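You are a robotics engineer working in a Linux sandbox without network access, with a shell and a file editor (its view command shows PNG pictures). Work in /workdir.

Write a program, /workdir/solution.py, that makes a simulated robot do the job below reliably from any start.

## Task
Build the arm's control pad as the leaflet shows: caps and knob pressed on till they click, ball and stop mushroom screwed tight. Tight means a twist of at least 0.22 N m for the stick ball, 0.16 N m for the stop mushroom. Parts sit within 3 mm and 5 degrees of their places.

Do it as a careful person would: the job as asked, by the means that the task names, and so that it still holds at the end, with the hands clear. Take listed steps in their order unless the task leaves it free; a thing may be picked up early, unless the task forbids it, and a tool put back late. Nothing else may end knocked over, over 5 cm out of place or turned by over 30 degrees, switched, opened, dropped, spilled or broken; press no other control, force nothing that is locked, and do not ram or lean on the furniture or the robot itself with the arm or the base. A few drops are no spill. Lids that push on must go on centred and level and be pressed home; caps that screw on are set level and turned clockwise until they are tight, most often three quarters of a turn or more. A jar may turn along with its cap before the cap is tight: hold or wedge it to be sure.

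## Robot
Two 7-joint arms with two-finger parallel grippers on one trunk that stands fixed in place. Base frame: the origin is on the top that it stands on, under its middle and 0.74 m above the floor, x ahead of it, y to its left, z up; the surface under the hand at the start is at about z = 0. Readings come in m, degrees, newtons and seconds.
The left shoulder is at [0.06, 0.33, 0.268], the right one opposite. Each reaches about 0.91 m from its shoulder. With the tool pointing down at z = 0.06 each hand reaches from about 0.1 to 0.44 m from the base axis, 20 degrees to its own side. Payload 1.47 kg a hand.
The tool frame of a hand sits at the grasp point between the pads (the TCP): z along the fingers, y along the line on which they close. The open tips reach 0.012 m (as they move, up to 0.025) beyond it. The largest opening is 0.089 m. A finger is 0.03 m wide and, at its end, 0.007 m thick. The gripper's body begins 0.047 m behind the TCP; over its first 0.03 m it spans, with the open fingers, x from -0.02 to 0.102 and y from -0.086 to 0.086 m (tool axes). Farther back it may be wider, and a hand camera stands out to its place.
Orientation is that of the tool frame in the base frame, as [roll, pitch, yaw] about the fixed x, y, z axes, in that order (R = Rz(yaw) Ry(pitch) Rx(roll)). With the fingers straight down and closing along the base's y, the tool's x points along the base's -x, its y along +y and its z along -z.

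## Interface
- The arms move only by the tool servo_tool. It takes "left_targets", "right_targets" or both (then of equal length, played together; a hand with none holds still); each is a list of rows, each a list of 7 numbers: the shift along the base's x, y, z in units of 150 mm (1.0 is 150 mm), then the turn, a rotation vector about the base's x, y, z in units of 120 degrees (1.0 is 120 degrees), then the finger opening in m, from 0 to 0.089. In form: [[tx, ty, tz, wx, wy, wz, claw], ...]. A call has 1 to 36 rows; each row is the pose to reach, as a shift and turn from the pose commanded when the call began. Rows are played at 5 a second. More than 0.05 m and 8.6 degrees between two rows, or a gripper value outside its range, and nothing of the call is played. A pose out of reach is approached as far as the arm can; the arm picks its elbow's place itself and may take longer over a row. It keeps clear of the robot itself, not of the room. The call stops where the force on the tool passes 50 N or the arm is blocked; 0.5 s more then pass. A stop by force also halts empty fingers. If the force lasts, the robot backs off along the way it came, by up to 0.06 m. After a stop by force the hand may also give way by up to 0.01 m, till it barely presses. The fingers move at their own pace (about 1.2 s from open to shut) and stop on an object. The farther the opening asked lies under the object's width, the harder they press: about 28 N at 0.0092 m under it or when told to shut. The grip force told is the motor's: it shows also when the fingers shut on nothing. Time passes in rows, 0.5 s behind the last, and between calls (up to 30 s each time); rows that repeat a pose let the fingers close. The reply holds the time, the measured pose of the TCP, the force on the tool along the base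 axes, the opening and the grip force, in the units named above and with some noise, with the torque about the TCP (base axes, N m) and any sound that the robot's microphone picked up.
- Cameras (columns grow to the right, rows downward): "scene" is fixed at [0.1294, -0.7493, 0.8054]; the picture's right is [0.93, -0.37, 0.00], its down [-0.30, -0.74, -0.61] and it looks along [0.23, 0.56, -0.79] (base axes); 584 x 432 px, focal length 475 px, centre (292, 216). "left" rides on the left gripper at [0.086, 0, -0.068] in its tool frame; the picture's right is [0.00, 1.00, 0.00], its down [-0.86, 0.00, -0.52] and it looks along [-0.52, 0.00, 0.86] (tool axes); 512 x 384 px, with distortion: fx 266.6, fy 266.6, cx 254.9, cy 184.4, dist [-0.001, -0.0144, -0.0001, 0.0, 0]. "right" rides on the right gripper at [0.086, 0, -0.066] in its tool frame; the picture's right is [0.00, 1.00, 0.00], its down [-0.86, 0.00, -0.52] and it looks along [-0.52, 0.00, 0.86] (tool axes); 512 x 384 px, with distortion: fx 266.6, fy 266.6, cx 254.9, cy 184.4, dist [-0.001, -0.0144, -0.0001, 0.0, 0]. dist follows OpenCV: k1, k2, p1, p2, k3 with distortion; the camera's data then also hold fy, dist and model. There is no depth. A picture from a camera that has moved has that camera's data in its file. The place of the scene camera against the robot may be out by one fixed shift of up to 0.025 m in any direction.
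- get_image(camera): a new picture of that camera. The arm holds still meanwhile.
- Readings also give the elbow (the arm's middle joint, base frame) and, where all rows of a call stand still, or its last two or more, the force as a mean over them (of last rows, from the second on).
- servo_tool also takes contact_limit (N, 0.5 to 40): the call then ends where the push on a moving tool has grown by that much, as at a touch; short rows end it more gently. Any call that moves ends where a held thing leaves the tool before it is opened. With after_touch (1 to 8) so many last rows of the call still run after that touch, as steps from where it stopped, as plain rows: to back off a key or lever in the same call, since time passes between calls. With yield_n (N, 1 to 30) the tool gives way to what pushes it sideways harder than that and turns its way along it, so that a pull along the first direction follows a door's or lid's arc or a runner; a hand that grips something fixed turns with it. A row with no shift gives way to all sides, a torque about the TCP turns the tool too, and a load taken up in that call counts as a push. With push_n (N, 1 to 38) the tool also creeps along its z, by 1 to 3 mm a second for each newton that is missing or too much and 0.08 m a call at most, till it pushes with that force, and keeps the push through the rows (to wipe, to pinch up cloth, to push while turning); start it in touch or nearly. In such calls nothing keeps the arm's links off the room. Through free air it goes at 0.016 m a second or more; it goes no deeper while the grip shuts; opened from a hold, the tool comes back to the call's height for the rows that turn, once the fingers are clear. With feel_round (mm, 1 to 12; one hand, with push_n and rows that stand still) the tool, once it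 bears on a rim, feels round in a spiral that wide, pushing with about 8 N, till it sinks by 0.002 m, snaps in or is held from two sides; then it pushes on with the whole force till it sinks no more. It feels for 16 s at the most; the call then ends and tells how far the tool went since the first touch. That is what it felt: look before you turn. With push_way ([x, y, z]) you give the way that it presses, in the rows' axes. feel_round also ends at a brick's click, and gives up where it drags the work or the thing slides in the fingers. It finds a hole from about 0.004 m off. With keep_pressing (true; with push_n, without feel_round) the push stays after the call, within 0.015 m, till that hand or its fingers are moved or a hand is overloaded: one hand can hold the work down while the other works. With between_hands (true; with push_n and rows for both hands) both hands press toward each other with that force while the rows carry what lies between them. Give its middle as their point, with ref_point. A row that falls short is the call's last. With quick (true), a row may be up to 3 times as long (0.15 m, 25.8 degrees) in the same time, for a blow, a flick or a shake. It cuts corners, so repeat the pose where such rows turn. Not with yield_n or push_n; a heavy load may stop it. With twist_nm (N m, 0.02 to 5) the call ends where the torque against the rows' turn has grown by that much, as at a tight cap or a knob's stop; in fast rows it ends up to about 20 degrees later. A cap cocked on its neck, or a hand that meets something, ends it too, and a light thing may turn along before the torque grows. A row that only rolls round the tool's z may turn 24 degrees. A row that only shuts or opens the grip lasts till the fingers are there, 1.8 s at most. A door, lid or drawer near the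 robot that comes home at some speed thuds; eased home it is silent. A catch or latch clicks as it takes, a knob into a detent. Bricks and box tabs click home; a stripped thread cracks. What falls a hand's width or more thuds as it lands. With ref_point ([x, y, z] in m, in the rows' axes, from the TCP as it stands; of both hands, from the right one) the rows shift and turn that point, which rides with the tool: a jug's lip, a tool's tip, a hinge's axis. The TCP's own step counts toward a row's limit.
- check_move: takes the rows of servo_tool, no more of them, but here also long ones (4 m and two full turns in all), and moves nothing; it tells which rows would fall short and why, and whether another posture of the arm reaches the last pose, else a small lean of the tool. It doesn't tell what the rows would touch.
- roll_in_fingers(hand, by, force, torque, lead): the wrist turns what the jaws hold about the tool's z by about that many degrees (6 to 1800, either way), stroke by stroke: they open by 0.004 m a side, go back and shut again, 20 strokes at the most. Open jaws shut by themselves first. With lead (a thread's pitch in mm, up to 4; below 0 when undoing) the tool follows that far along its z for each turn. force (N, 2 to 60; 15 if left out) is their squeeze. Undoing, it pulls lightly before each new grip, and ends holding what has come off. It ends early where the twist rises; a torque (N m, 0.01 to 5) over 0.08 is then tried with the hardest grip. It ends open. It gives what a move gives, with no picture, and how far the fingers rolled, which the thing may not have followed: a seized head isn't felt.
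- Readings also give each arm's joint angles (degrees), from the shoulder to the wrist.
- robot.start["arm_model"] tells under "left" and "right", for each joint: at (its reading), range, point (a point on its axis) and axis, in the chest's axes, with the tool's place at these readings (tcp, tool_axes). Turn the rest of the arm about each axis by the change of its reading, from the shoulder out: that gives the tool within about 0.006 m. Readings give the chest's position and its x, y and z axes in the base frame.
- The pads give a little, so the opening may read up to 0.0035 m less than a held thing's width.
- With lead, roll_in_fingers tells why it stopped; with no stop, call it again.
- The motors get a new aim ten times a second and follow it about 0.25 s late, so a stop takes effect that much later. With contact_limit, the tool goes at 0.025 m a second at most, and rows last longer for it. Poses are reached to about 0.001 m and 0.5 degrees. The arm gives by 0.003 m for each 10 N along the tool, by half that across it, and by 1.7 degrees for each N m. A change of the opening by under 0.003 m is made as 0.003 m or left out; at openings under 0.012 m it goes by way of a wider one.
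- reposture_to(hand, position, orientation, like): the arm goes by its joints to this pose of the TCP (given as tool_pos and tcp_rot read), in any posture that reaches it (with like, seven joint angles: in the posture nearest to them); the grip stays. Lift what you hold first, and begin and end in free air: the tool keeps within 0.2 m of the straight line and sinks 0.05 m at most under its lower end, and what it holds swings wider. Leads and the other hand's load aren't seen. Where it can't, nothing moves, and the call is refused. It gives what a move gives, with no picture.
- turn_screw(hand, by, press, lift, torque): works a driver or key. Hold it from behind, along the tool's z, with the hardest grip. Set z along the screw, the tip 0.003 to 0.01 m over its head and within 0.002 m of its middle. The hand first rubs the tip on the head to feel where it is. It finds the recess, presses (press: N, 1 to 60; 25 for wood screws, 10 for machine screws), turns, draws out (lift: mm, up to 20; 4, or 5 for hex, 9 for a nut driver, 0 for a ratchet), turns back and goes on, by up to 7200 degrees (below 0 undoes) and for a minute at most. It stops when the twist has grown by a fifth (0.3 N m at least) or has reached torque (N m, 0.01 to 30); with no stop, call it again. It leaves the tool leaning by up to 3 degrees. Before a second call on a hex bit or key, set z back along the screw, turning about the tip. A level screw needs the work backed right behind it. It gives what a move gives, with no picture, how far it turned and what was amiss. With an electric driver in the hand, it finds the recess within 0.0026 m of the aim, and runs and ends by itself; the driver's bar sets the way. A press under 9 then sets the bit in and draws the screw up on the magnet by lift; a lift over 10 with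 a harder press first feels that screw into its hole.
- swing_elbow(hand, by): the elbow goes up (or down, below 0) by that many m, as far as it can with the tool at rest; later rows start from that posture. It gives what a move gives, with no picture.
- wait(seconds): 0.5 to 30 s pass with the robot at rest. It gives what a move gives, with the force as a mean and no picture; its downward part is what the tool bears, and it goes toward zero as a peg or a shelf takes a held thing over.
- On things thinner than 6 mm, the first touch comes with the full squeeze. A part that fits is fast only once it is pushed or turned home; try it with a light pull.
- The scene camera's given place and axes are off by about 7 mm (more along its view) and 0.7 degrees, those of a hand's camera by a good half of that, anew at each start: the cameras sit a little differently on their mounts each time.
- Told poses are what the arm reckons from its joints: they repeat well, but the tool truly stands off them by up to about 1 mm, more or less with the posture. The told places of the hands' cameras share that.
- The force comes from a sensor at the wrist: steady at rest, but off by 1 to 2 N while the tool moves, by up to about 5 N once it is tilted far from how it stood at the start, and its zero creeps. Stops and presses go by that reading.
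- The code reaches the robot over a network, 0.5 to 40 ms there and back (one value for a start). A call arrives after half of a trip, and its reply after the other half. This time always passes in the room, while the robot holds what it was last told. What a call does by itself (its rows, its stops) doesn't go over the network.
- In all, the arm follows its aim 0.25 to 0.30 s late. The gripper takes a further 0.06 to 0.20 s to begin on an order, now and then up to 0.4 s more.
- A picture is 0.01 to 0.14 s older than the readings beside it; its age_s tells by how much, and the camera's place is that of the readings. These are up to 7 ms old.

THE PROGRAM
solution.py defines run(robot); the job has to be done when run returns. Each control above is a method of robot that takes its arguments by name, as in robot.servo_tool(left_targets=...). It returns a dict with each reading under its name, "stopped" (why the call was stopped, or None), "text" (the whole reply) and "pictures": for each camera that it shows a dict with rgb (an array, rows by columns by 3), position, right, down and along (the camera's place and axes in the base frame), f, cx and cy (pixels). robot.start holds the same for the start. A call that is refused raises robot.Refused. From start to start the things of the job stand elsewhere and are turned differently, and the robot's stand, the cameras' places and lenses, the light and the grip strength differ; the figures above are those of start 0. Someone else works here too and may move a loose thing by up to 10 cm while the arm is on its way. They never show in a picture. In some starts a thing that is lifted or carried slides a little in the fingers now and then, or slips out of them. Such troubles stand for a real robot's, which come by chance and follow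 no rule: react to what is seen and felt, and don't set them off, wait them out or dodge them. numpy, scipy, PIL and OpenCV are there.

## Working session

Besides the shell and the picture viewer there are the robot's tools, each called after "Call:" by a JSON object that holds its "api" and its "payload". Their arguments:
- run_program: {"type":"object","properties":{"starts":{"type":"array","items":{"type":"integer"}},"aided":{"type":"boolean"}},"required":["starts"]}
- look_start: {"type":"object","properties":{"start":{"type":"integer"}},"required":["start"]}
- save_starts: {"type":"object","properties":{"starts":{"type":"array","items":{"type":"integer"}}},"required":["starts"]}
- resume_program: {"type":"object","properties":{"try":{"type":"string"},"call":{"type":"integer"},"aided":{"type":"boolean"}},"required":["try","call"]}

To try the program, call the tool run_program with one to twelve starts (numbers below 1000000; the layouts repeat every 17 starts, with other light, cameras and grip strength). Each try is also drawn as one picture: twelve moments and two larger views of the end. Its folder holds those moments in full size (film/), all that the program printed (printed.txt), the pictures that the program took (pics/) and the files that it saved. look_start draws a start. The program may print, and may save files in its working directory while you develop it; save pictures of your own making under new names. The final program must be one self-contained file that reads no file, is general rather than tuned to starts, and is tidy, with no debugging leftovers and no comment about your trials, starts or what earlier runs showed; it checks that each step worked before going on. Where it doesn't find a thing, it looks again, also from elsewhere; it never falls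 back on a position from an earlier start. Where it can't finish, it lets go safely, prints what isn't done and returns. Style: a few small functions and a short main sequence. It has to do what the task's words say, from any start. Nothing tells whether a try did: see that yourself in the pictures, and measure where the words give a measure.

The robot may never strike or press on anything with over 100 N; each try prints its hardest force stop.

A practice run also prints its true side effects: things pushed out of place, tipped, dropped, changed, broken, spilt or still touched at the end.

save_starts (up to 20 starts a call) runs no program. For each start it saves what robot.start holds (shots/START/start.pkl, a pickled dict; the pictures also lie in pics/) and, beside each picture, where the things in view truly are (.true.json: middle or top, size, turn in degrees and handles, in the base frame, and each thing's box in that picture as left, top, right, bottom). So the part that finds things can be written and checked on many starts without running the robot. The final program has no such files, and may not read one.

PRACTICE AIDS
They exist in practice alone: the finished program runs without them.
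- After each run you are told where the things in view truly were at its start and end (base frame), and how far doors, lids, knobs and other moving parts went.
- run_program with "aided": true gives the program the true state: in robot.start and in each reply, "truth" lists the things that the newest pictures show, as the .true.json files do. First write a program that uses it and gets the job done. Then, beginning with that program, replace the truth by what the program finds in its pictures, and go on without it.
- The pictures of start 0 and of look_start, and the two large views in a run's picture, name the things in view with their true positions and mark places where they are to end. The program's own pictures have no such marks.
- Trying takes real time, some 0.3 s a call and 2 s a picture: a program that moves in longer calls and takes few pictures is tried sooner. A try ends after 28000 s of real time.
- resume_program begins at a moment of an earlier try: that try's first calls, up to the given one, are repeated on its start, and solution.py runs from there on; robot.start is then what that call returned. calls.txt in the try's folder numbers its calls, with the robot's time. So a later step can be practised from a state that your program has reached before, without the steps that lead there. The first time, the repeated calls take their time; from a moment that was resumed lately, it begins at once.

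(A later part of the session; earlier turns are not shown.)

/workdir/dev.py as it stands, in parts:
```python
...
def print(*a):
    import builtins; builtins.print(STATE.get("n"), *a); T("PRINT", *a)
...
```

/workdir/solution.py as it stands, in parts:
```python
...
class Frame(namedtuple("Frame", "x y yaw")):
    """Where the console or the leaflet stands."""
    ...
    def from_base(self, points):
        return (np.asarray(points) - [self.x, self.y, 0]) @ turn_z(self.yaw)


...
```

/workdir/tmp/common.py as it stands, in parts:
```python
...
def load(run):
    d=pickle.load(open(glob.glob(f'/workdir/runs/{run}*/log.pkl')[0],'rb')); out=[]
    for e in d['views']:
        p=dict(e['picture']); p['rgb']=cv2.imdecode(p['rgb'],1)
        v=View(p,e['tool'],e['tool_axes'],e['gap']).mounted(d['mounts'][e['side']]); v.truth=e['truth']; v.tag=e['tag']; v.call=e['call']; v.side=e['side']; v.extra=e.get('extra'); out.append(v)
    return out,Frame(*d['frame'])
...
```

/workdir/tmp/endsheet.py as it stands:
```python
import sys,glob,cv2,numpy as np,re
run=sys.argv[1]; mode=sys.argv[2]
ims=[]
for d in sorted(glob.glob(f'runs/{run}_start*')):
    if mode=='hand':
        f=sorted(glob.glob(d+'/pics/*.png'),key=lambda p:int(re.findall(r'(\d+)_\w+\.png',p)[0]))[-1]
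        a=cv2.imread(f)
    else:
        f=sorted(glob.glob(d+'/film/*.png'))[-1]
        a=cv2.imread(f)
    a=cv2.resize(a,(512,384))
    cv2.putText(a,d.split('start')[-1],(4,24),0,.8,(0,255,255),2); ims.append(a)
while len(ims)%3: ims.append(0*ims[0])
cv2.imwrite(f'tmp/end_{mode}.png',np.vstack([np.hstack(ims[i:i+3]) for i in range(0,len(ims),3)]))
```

View /workdir/tmp/end_hand.png

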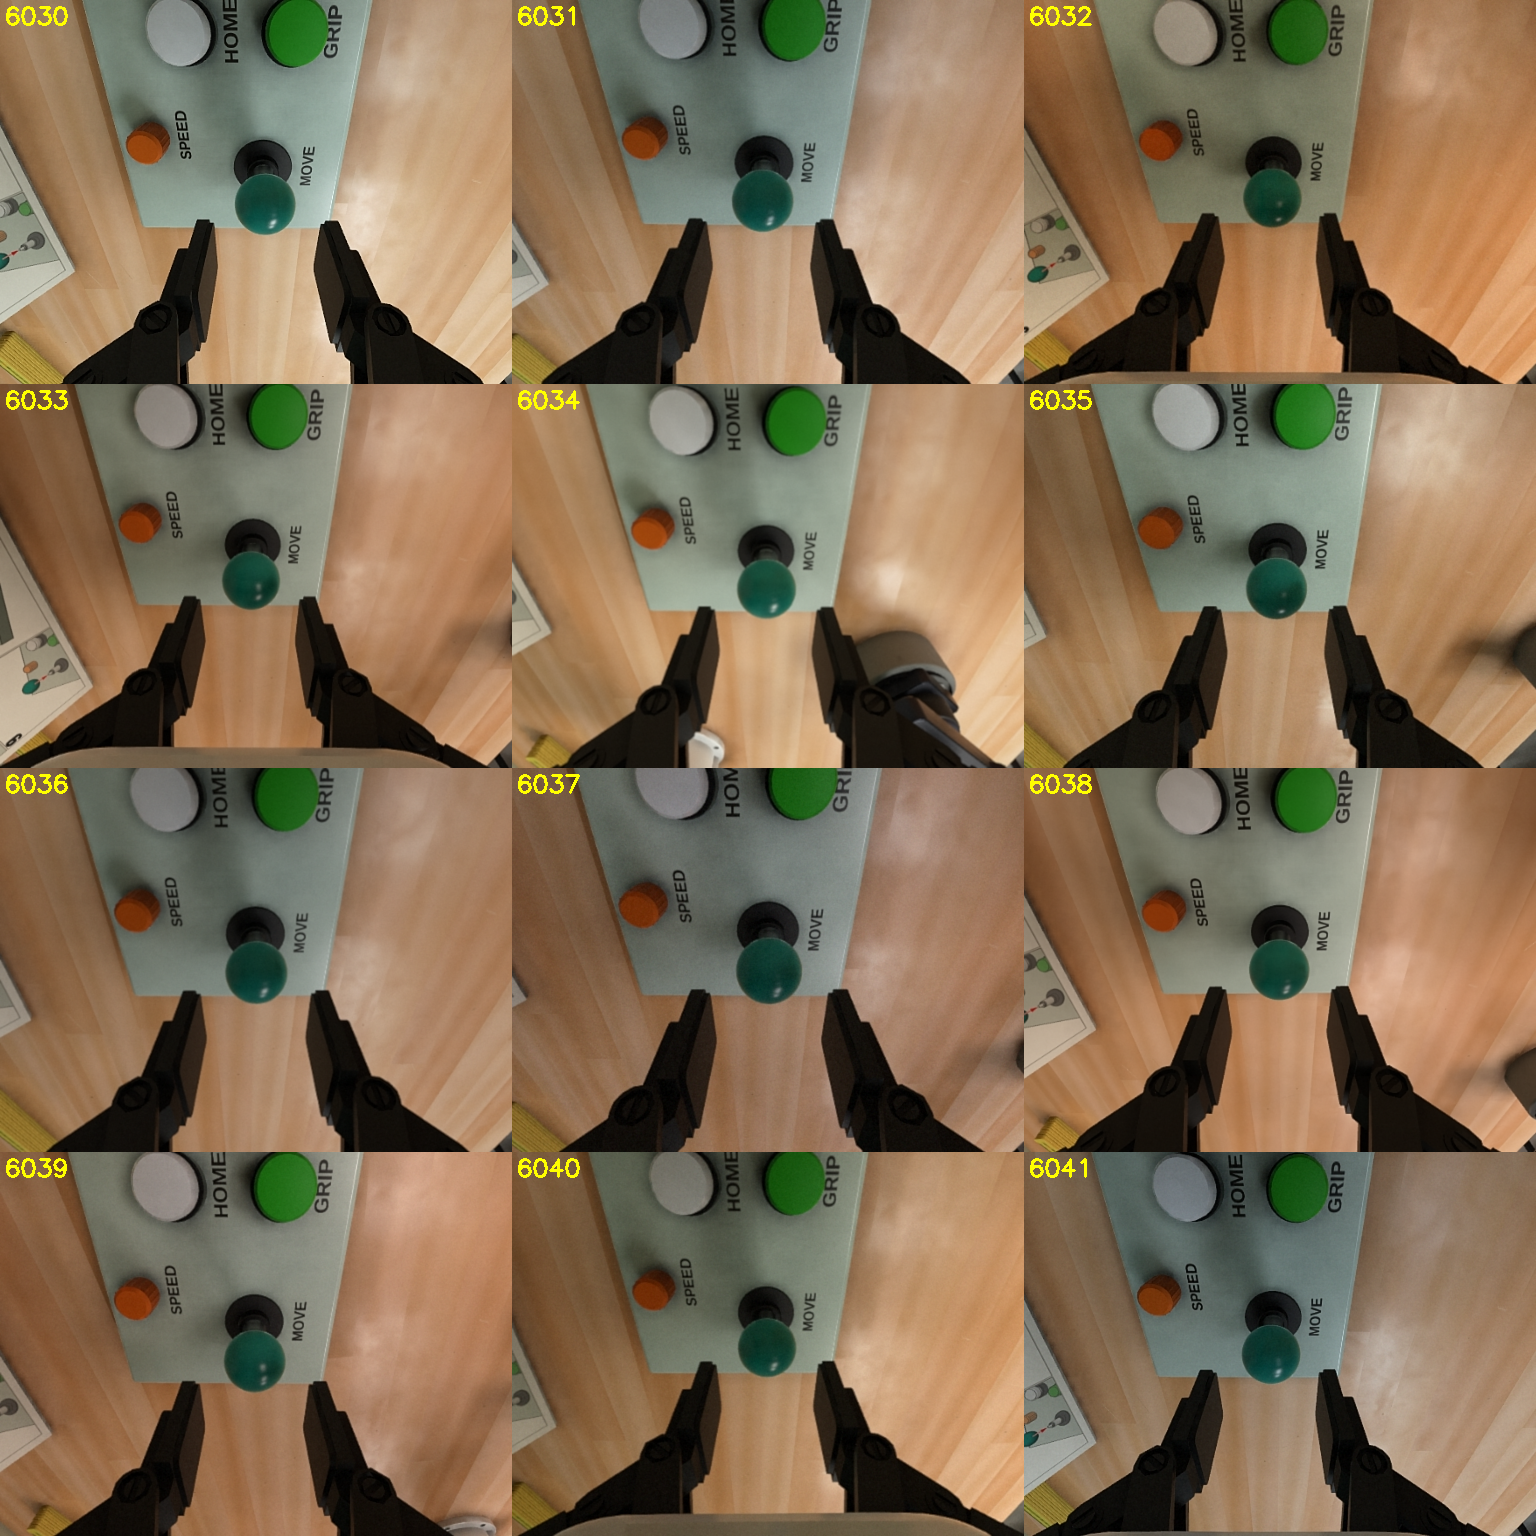

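View /workdir/tmp/end_scene.png

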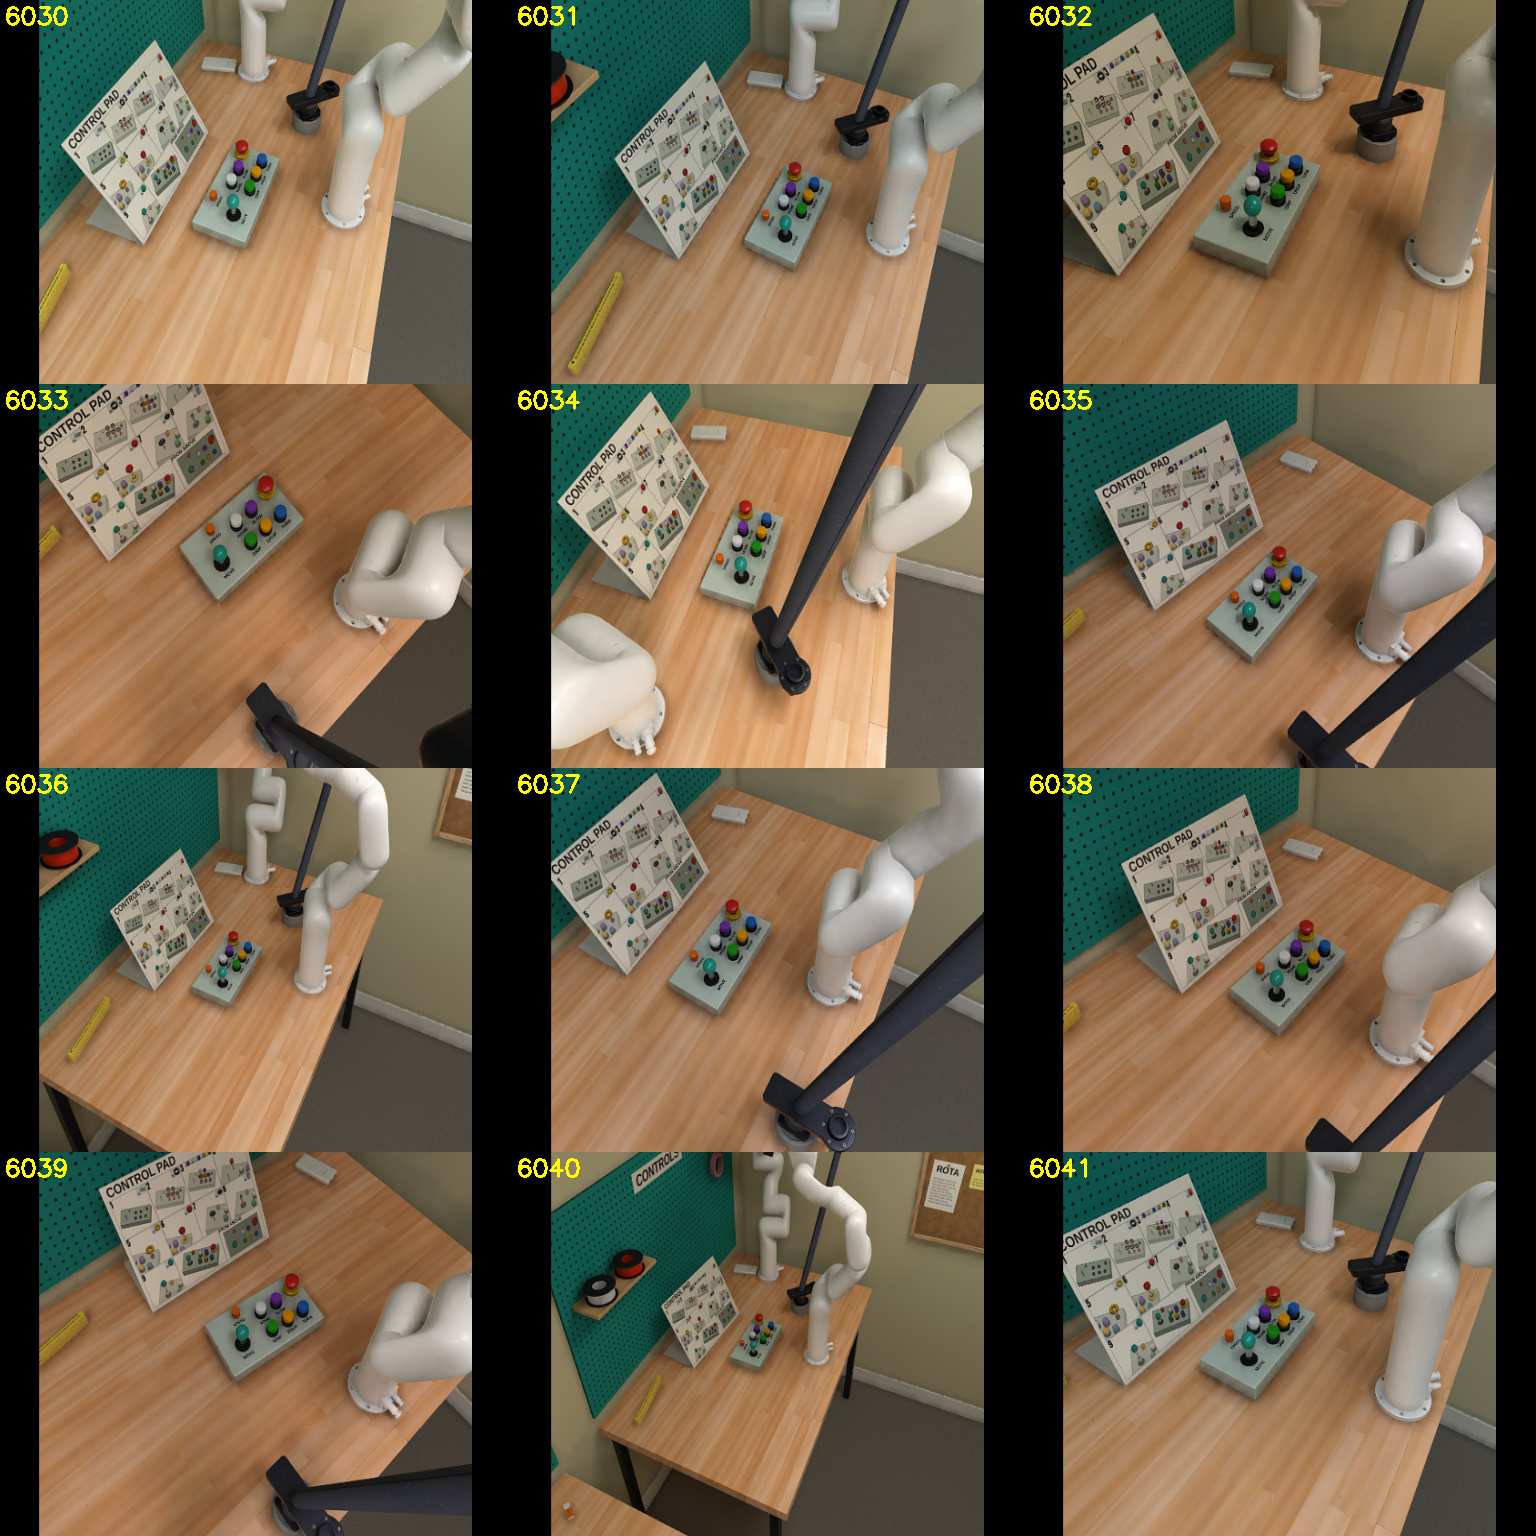

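Call:
{"api": "run_program", "payload": {"starts": [6042,6043,6044,6045,6046], "aided": false}}

```text
start 6042: the program ran to its end; ended at 802 s after 481 calls; force stops 0; side effects: none; picture: runs/059_start6042/film.png
truly, at the start (base frame, m): pad console middle [0.34, -0.221, 0.04], turned -88.0 degrees; button ring middle [0.552, -0.514, 0.006], turned 4.0 degrees; button ring middle [0.153, 0.077, 0.006], turned 173.0 degrees; button ring middle [0.173, -0.216, 0.006], turned 14.0 degrees; button ring middle [0.276, 0.054, 0.006], turned -101.0 degrees; button ring middle [0.481, -0.062, 0.006], turned -179.0 degrees; dust disc middle [0.287, 0.134, 0.006], turned 52.0 degrees; stick sleeve middle [0.076, -0.494, 0.011], turned -116.0 degrees; stop collar middle [0.206, -0.394, 0.006], turned -59.0 degrees; button cap middle [0.211, -0.153, 0.01], turned 29.0 degrees; button cap middle [0.374, -0.569, 0.01], turned -64.0 degrees; button cap middle [0.497, -0.236, 0.01], turned 138.0 degrees; button cap middle [0.313, -0.571, 0.01], turned 102.0 degrees; button cap middle [0.45, 0.021, 0.01], turned 13.0 degrees; stick ball middle [0.29, -0.432, 0.016], turned 83.0 degrees; stop mushroom middle [0.484, -0.382, 0.014], turned 64.0 degrees
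truly, at the end (base frame, m): pad console middle [0.34, -0.221, 0.04], turned -88.0 degrees; button ring middle [0.307, -0.322, 0.042], turned 96.0 degrees; button ring middle [0.305, -0.272, 0.042], turned -172.0 degrees; button ring middle [0.363, -0.27, 0.042], turned 55.0 degrees; button ring middle [0.304, -0.222, 0.042], turned -70.0 degrees; button ring middle [0.362, -0.221, 0.042], turned -49.0 degrees; dust disc middle [0.315, -0.137, 0.042], turned -100.0 degrees; stick sleeve middle [0.316, -0.137, 0.059], turned -125.0 degrees; stop collar middle [0.38, -0.332, 0.042], turned 65.0 degrees; button cap middle [0.304, -0.222, 0.055], turned 76.0 degrees; button cap middle [0.305, -0.272, 0.055], turned 65.0 degrees; button cap middle [0.307, -0.322, 0.055], turned 137.0 degrees; button cap middle [0.362, -0.221, 0.055], turned -133.0 degrees; button cap middle [0.363, -0.271, 0.055], turned 62.0 degrees; stick ball middle [0.315, -0.137, 0.085], turned 13.0 degrees; stop mushroom middle [0.379, -0.332, 0.063], turned 177.0 degrees
The control pad is built.

start 6043: the program ran to its end; ended at 816 s after 499 calls; force stops 0; side effects: none; picture: runs/059_start6043/film.png
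truly, at the start (base frame, m): pad console middle [0.354, -0.201, 0.04], turned -91.0 degrees; button ring middle [0.315, 0.055, 0.006], turned -5.0 degrees; button ring middle [0.444, 0.158, 0.006], turned -86.0 degrees; button ring middle [0.484, -0.029, 0.006], turned -127.0 degrees; button ring middle [0.478, 0.098, 0.006], turned -84.0 degrees; dust disc middle [0.145, 0.038, 0.006], turned -83.0 degrees; stick sleeve middle [0.52, -0.397, 0.011], turned 91.0 degrees; stop collar middle [0.496, -0.222, 0.006], turned 1.0 degrees; button cap middle [0.101, -0.1, 0.01], turned 124.0 degrees; button cap middle [0.432, -0.598, 0.01], turned -153.0 degrees; button cap middle [0.083, 0.052, 0.01], turned 88.0 degrees; button cap middle [0.198, -0.38, 0.01], turned 80.0 degrees; button cap middle [0.223, -0.104, 0.01], turned -3.0 degrees; stick ball middle [0.393, -0.438, 0.016], turned -107.0 degrees; stop mushroom middle [0.291, -0.528, 0.014], turned -178.0 degrees; speed knob middle [0.421, 0.024, 0.01], turned 132.0 degrees
truly, at the end (base frame, m): pad console middle [0.354, -0.201, 0.04], turned -91.0 degrees; button ring middle [0.317, -0.3, 0.042], turned 34.0 degrees; button ring middle [0.318, -0.2, 0.042], turned -48.0 degrees; button ring middle [0.376, -0.201, 0.042], turned -83.0 degrees; button ring middle [0.376, -0.25, 0.042], turned -42.0 degrees; stick sleeve middle [0.333, -0.116, 0.059], turned 28.0 degrees; stop collar middle [0.388, -0.313, 0.042], turned 45.0 degrees; stick ball middle [0.333, -0.115, 0.085], turned 151.0 degrees; speed knob middle [0.407, -0.139, 0.05], turned -4.0 degrees
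Trying again: the ring is not where it was seen.
The control pad is built.

start 6044: the program ran to its end; ended at 794 s after 476 calls; force stops 0; side effects: none; picture: runs/059_start6044/film.png
truly, at the start (base frame, m): pad console middle [0.36, -0.2, 0.04], turned -90.0 degrees; button ring middle [0.184, -0.288, 0.006], turned -118.0 degrees; button ring middle [0.181, -0.199, 0.006], turned -39.0 degrees; button ring middle [0.209, 0.023, 0.006], turned -147.0 degrees; button ring middle [0.494, -0.261, 0.006], turned 65.0 degrees; button ring middle [0.369, 0.057, 0.006], turned 158.0 degrees; dust disc middle [0.442, 0.009, 0.006], turned 144.0 degrees; stick sleeve middle [0.331, -0.506, 0.011], turned -134.0 degrees; stop collar middle [0.393, -0.422, 0.006], turned 135.0 degrees; button cap middle [0.091, -0.039, 0.01], turned -87.0 degrees; button cap middle [0.311, -0.4, 0.01], turned 82.0 degrees; button cap middle [0.277, 0.163, 0.01], turned -23.0 degrees; button cap middle [0.286, -0.469, 0.01], turned -87.0 degrees; button cap middle [0.149, -0.041, 0.01], turned -70.0 degrees; stick ball middle [0.485, -0.184, 0.016], turned 29.0 degrees; stop mushroom middle [0.211, -0.448, 0.014], turned -20.0 degrees
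truly, at the end (base frame, m): pad console middle [0.36, -0.2, 0.04], turned -90.0 degrees; button ring middle [0.323, -0.25, 0.042], turned -42.0 degrees; button ring middle [0.382, -0.25, 0.042], turned 5.0 degrees; button ring middle [0.324, -0.199, 0.042], turned -124.0 degrees; button ring middle [0.382, -0.199, 0.042], turned 107.0 degrees; button ring middle [0.324, -0.3, 0.042], turned -164.0 degrees; dust disc middle [0.338, -0.115, 0.042], turned 15.0 degrees; stop collar middle [0.395, -0.312, 0.042], turned -101.0 degrees; button cap middle [0.324, -0.2, 0.055], turned -76.0 degrees; button cap middle [0.324, -0.25, 0.055], turned -132.0 degrees; button cap middle [0.324, -0.3, 0.055], turned 1.0 degrees; button cap middle [0.382, -0.2, 0.055], turned 35.0 degrees; button cap middle [0.382, -0.25, 0.055], turned -3.0 degrees; stick ball middle [0.338, -0.115, 0.085], turned -114.0 degrees; stop mushroom middle [0.396, -0.312, 0.063], turned 113.0 degrees; speed knob middle [0.412, -0.138, 0.05], turned -106.0 degrees
The control pad is built.

start 6045: the program ran to its end; ended at 452 s after 300 calls; force stops 0; side effects: none; picture: runs/059_start6045/film.png
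truly, at the start (base frame, m): pad console middle [0.354, -0.229, 0.04], turned -93.0 degrees; button ring middle [0.583, -0.489, 0.006], turned 68.0 degrees; button ring middle [0.513, -0.13, 0.006], turned -49.0 degrees; button ring middle [0.474, 0.062, 0.006], turned 144.0 degrees; button ring middle [0.503, -0.325, 0.006], turned -10.0 degrees; button ring middle [0.312, -0.012, 0.006], turned -68.0 degrees; dust disc middle [0.06, -0.091, 0.006], turned -84.0 degrees; stick sleeve middle [0.48, -0.438, 0.011], turned -159.0 degrees; stop collar middle [0.107, -0.438, 0.006], turned -63.0 degrees; button cap middle [0.225, -0.194, 0.01], turned 97.0 degrees; button cap middle [0.23, -0.493, 0.01], turned 29.0 degrees; button cap middle [0.145, -0.283, 0.01], turned 35.0 degrees; button cap middle [0.174, -0.196, 0.01], turned 165.0 degrees; button cap middle [0.169, -0.085, 0.01], turned 135.0 degrees; stick ball middle [0.407, -0.452, 0.016], turned 74.0 degrees; stop mushroom middle [0.317, -0.445, 0.014], turned 3.0 degrees
truly, at the end (base frame, m): pad console middle [0.354, -0.229, 0.04], turned -93.0 degrees; button ring middle [0.313, -0.327, 0.042], turned -98.0 degrees; button ring middle [0.373, -0.279, 0.042], turned -6.0 degrees; button ring middle [0.315, -0.276, 0.042], turned -171.0 degrees; button ring middle [0.376, -0.229, 0.042], turned -63.0 degrees; button ring middle [0.318, -0.226, 0.042], turned -19.0 degrees; dust disc middle [0.06, -0.091, 0.006], turned -84.0 degrees; stick sleeve middle [0.48, -0.438, 0.011], turned -159.0 degrees; stop collar middle [0.107, -0.438, 0.006], turned -63.0 degrees; button cap middle [0.051, -0.033, 0.01], turned 8.0 degrees; button cap middle [0.23, -0.493, 0.01], turned 29.0 degrees; button cap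 middle [0.145, -0.283, 0.01], turned 35.0 degrees; button cap middle [0.376, -0.23, 0.055], turned -140.0 degrees; button cap middle [0.373, -0.28, 0.055], turned 156.0 degrees; stick ball middle [0.407, -0.452, 0.016], turned 74.0 degrees; stop mushroom middle [0.317, -0.445, 0.014], turned 3.0 degrees
Trying again: the green cap is no longer in the fingers.
Stopped: the green cap lies where no hand gets at it. Not done: green cap on GRIP, amber cap on DROP, blue cap on TURN, knob on SPEED, collar on STOP, mushroom on STOP, dust disc on MOVE, sleeve on MOVE, ball on MOVE

start 6046: the program ran to its end; ended at 782 s after 483 calls; force stops 0; side effects: none; picture: runs/059_start6046/film.png
truly, at the start (base frame, m): pad console middle [0.346, -0.211, 0.04], turned -92.0 degrees; button ring middle [0.495, -0.293, 0.006], turned 97.0 degrees; button ring middle [0.321, -0.016, 0.006], turned -155.0 degrees; button ring middle [0.479, -0.079, 0.006], turned 163.0 degrees; button ring middle [0.194, -0.15, 0.006], turned 78.0 degrees; button ring middle [0.372, 0.082, 0.006], turned -14.0 degrees; dust disc middle [0.314, 0.161, 0.006], turned -114.0 degrees; button cap middle [0.177, 0.125, 0.01], turned -83.0 degrees; button cap middle [0.223, -0.48, 0.01], turned 41.0 degrees; button cap middle [0.065, -0.249, 0.01], turned 172.0 degrees; button cap middle [0.578, -0.426, 0.01], turned 162.0 degrees; button cap middle [0.223, 0.025, 0.01], turned -176.0 degrees; stick ball middle [0.318, -0.466, 0.016], turned 88.0 degrees; stop mushroom middle [0.436, -0.423, 0.014], turned -127.0 degrees; speed knob middle [0.148, -0.094, 0.01], turned 156.0 degrees; leaflet middle [0.651, -0.16, 0.133], turned -84.0 degrees
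truly, at the end (base frame, m): pad console middle [0.346, -0.211, 0.04], turned -92.0 degrees; button ring middle [0.307, -0.309, 0.042], turned -150.0 degrees; button ring middle [0.367, -0.261, 0.042], turned -137.0 degrees; button ring middle [0.311, -0.209, 0.042], turned -151.0 degrees; button ring middle [0.369, -0.211, 0.042], turned 113.0 degrees; button ring middle [0.309, -0.259, 0.042], turned 20.0 degrees; dust disc middle [0.328, -0.125, 0.042], turned 103.0 degrees; stop collar middle [0.378, -0.324, 0.042], turned -142.0 degrees; button cap middle [0.31, -0.21, 0.055], turned -71.0 degrees; button cap middle [0.309, -0.259, 0.055], turned 171.0 degrees; button cap middle [0.307, -0.309, 0.055], turned -176.0 degrees; button cap middle [0.368, -0.212, 0.055], turned 17.0 degrees; button cap middle [0.367, -0.262, 0.055], turned -153.0 degrees; stick ball middle [0.327, -0.125, 0.085], turned -22.0 degrees; stop mushroom middle [0.378, -0.324, 0.063], turned -29.0 degrees; speed knob middle [0.401, -0.151, 0.05], turned -6.0 degrees
Trying again: the ring is not where it was seen.
Trying again: the ring is not where it was seen.
Trying again: the dust disc is no longer in the fingers.
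The control pad is built.
```

```bash
cd /workdir; export OMP_NUM_THREADS=1; python3 tmp/endsheet.py 059 scene; python3 - <<'E'
import glob,cv2,numpy as np
fs=sorted([f for f in glob.glob('/workdir/runs/059_start6045/pics/*.png') if 'scene' not in f],key=lambda f:int(f.split('/')[-1].split('_')[0]))[-3:]
a=cv2.imread('/workdir/tmp/end_scene.png'); print(a.shape,fs)
row=np.hstack([cv2.imread(f) for f in fs])
cv2.imwrite('/workdir/tmp/a.png',np.vstack([a[:,:1536],row]))
E
```

```text
(768, 1536, 3) ['/workdir/runs/059_start6045/pics/333_right.png', '/workdir/runs/059_start6045/pics/335_right.png', '/workdir/runs/059_start6045/pics/337_right.png']
```

View /workdir/tmp/a.png

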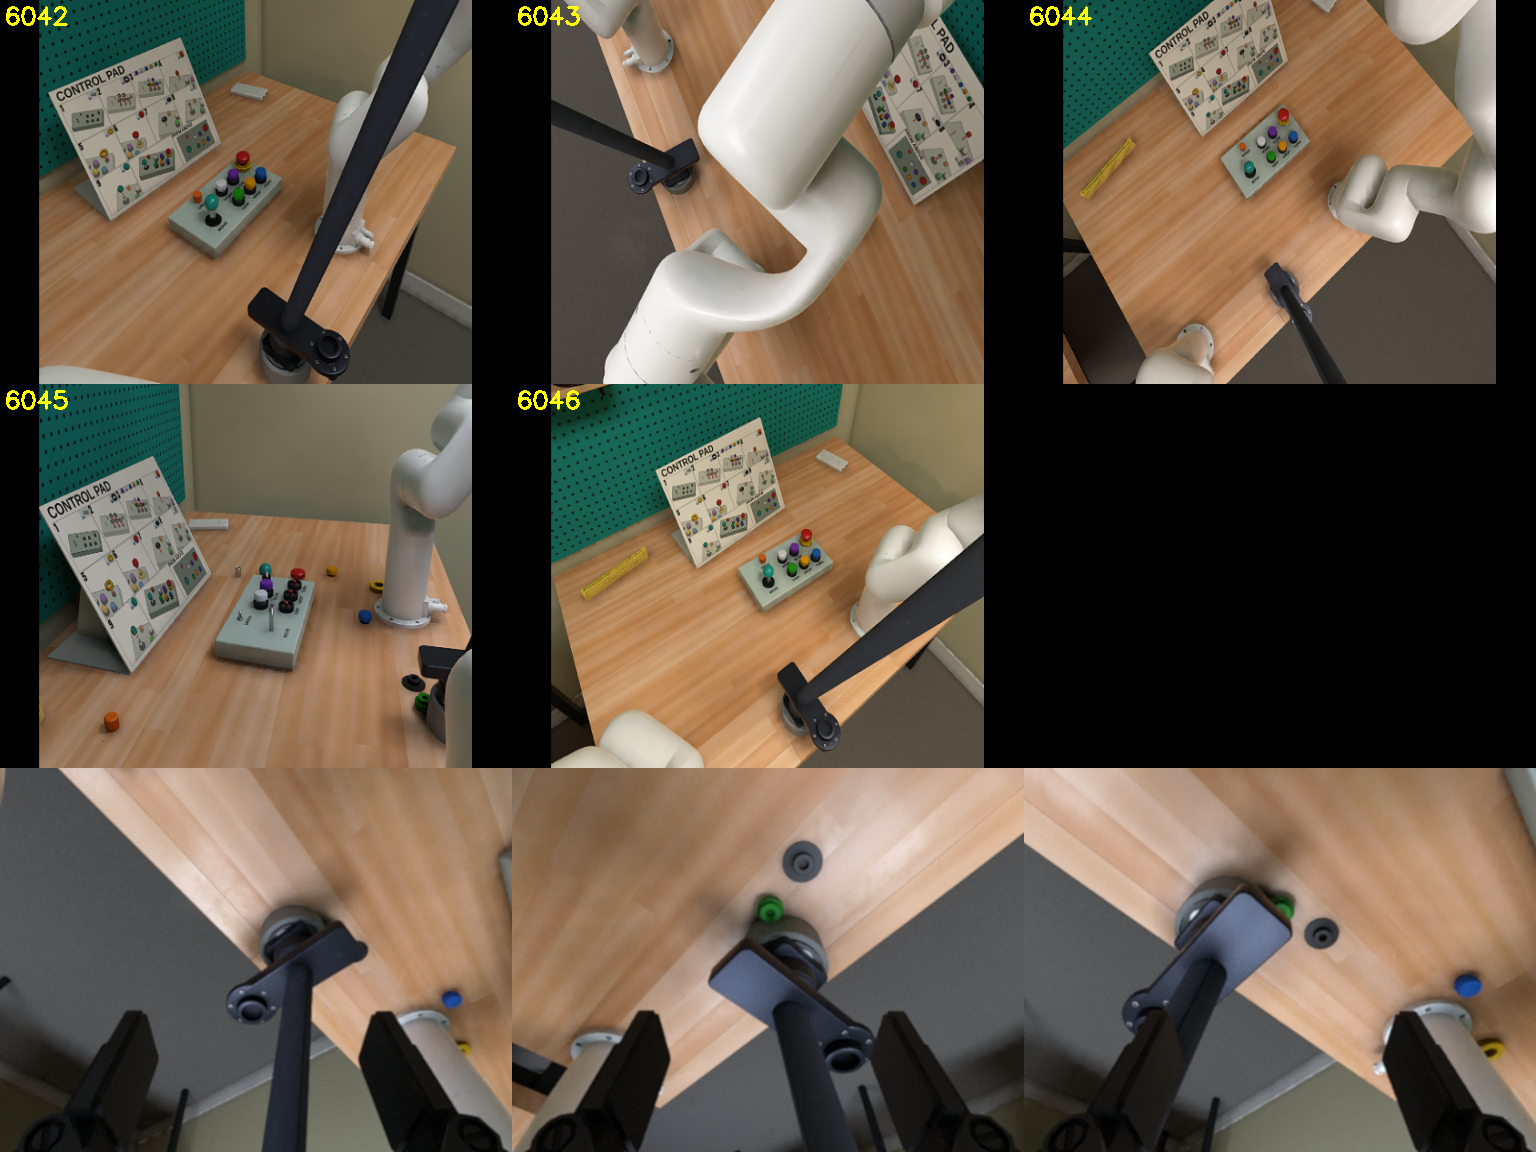

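```bash
cd /workdir; export OMP_NUM_THREADS=1; python3 - <<'E'
import glob,cv2,numpy as np,json,sys
sys.path.insert(0,'.')
from solution import Frame
fr=Frame(354,-201,-91)
fs=sorted(glob.glob('runs/059_start6043/pics/*_right.png'),key=lambda f:int(f.split('/')[-1].split('_')[0]))
loc=lambda f: fr.from_base(np.array(json.load(open(f.replace('.png','.json')))['position'])*1000)
stop=[f for f in fs if np.linalg.norm(loc(f)-[26,35,208])<8][-1]
print(stop,fs[-1]); cv2.imwrite('tmp/a.png',np.hstack([cv2.imread(stop),cv2.imread(fs[-1])]))
E
cmp solution.py tmp/final_058.py && echo same; grep -n -i "trial\|start[0-9]\|debug\|open(\|pickle" solution.py | head
```

```text
runs/059_start6043/pics/456_right.png runs/059_start6043/pics/546_right.png
same
```

View /workdir/tmp/a.png

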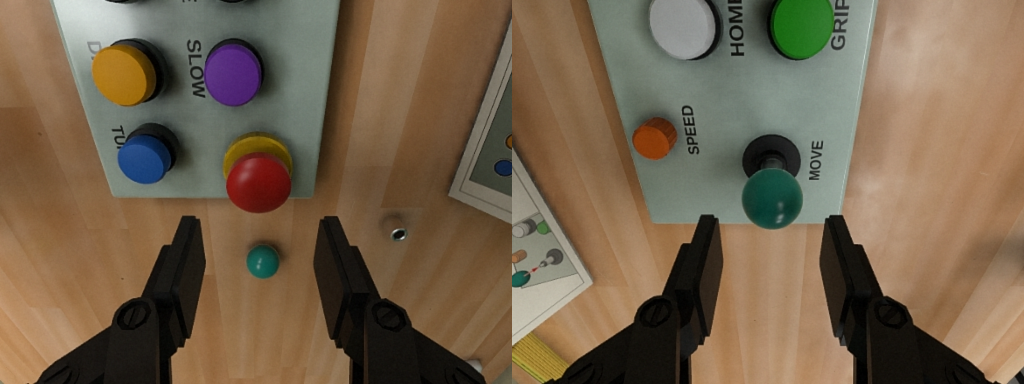

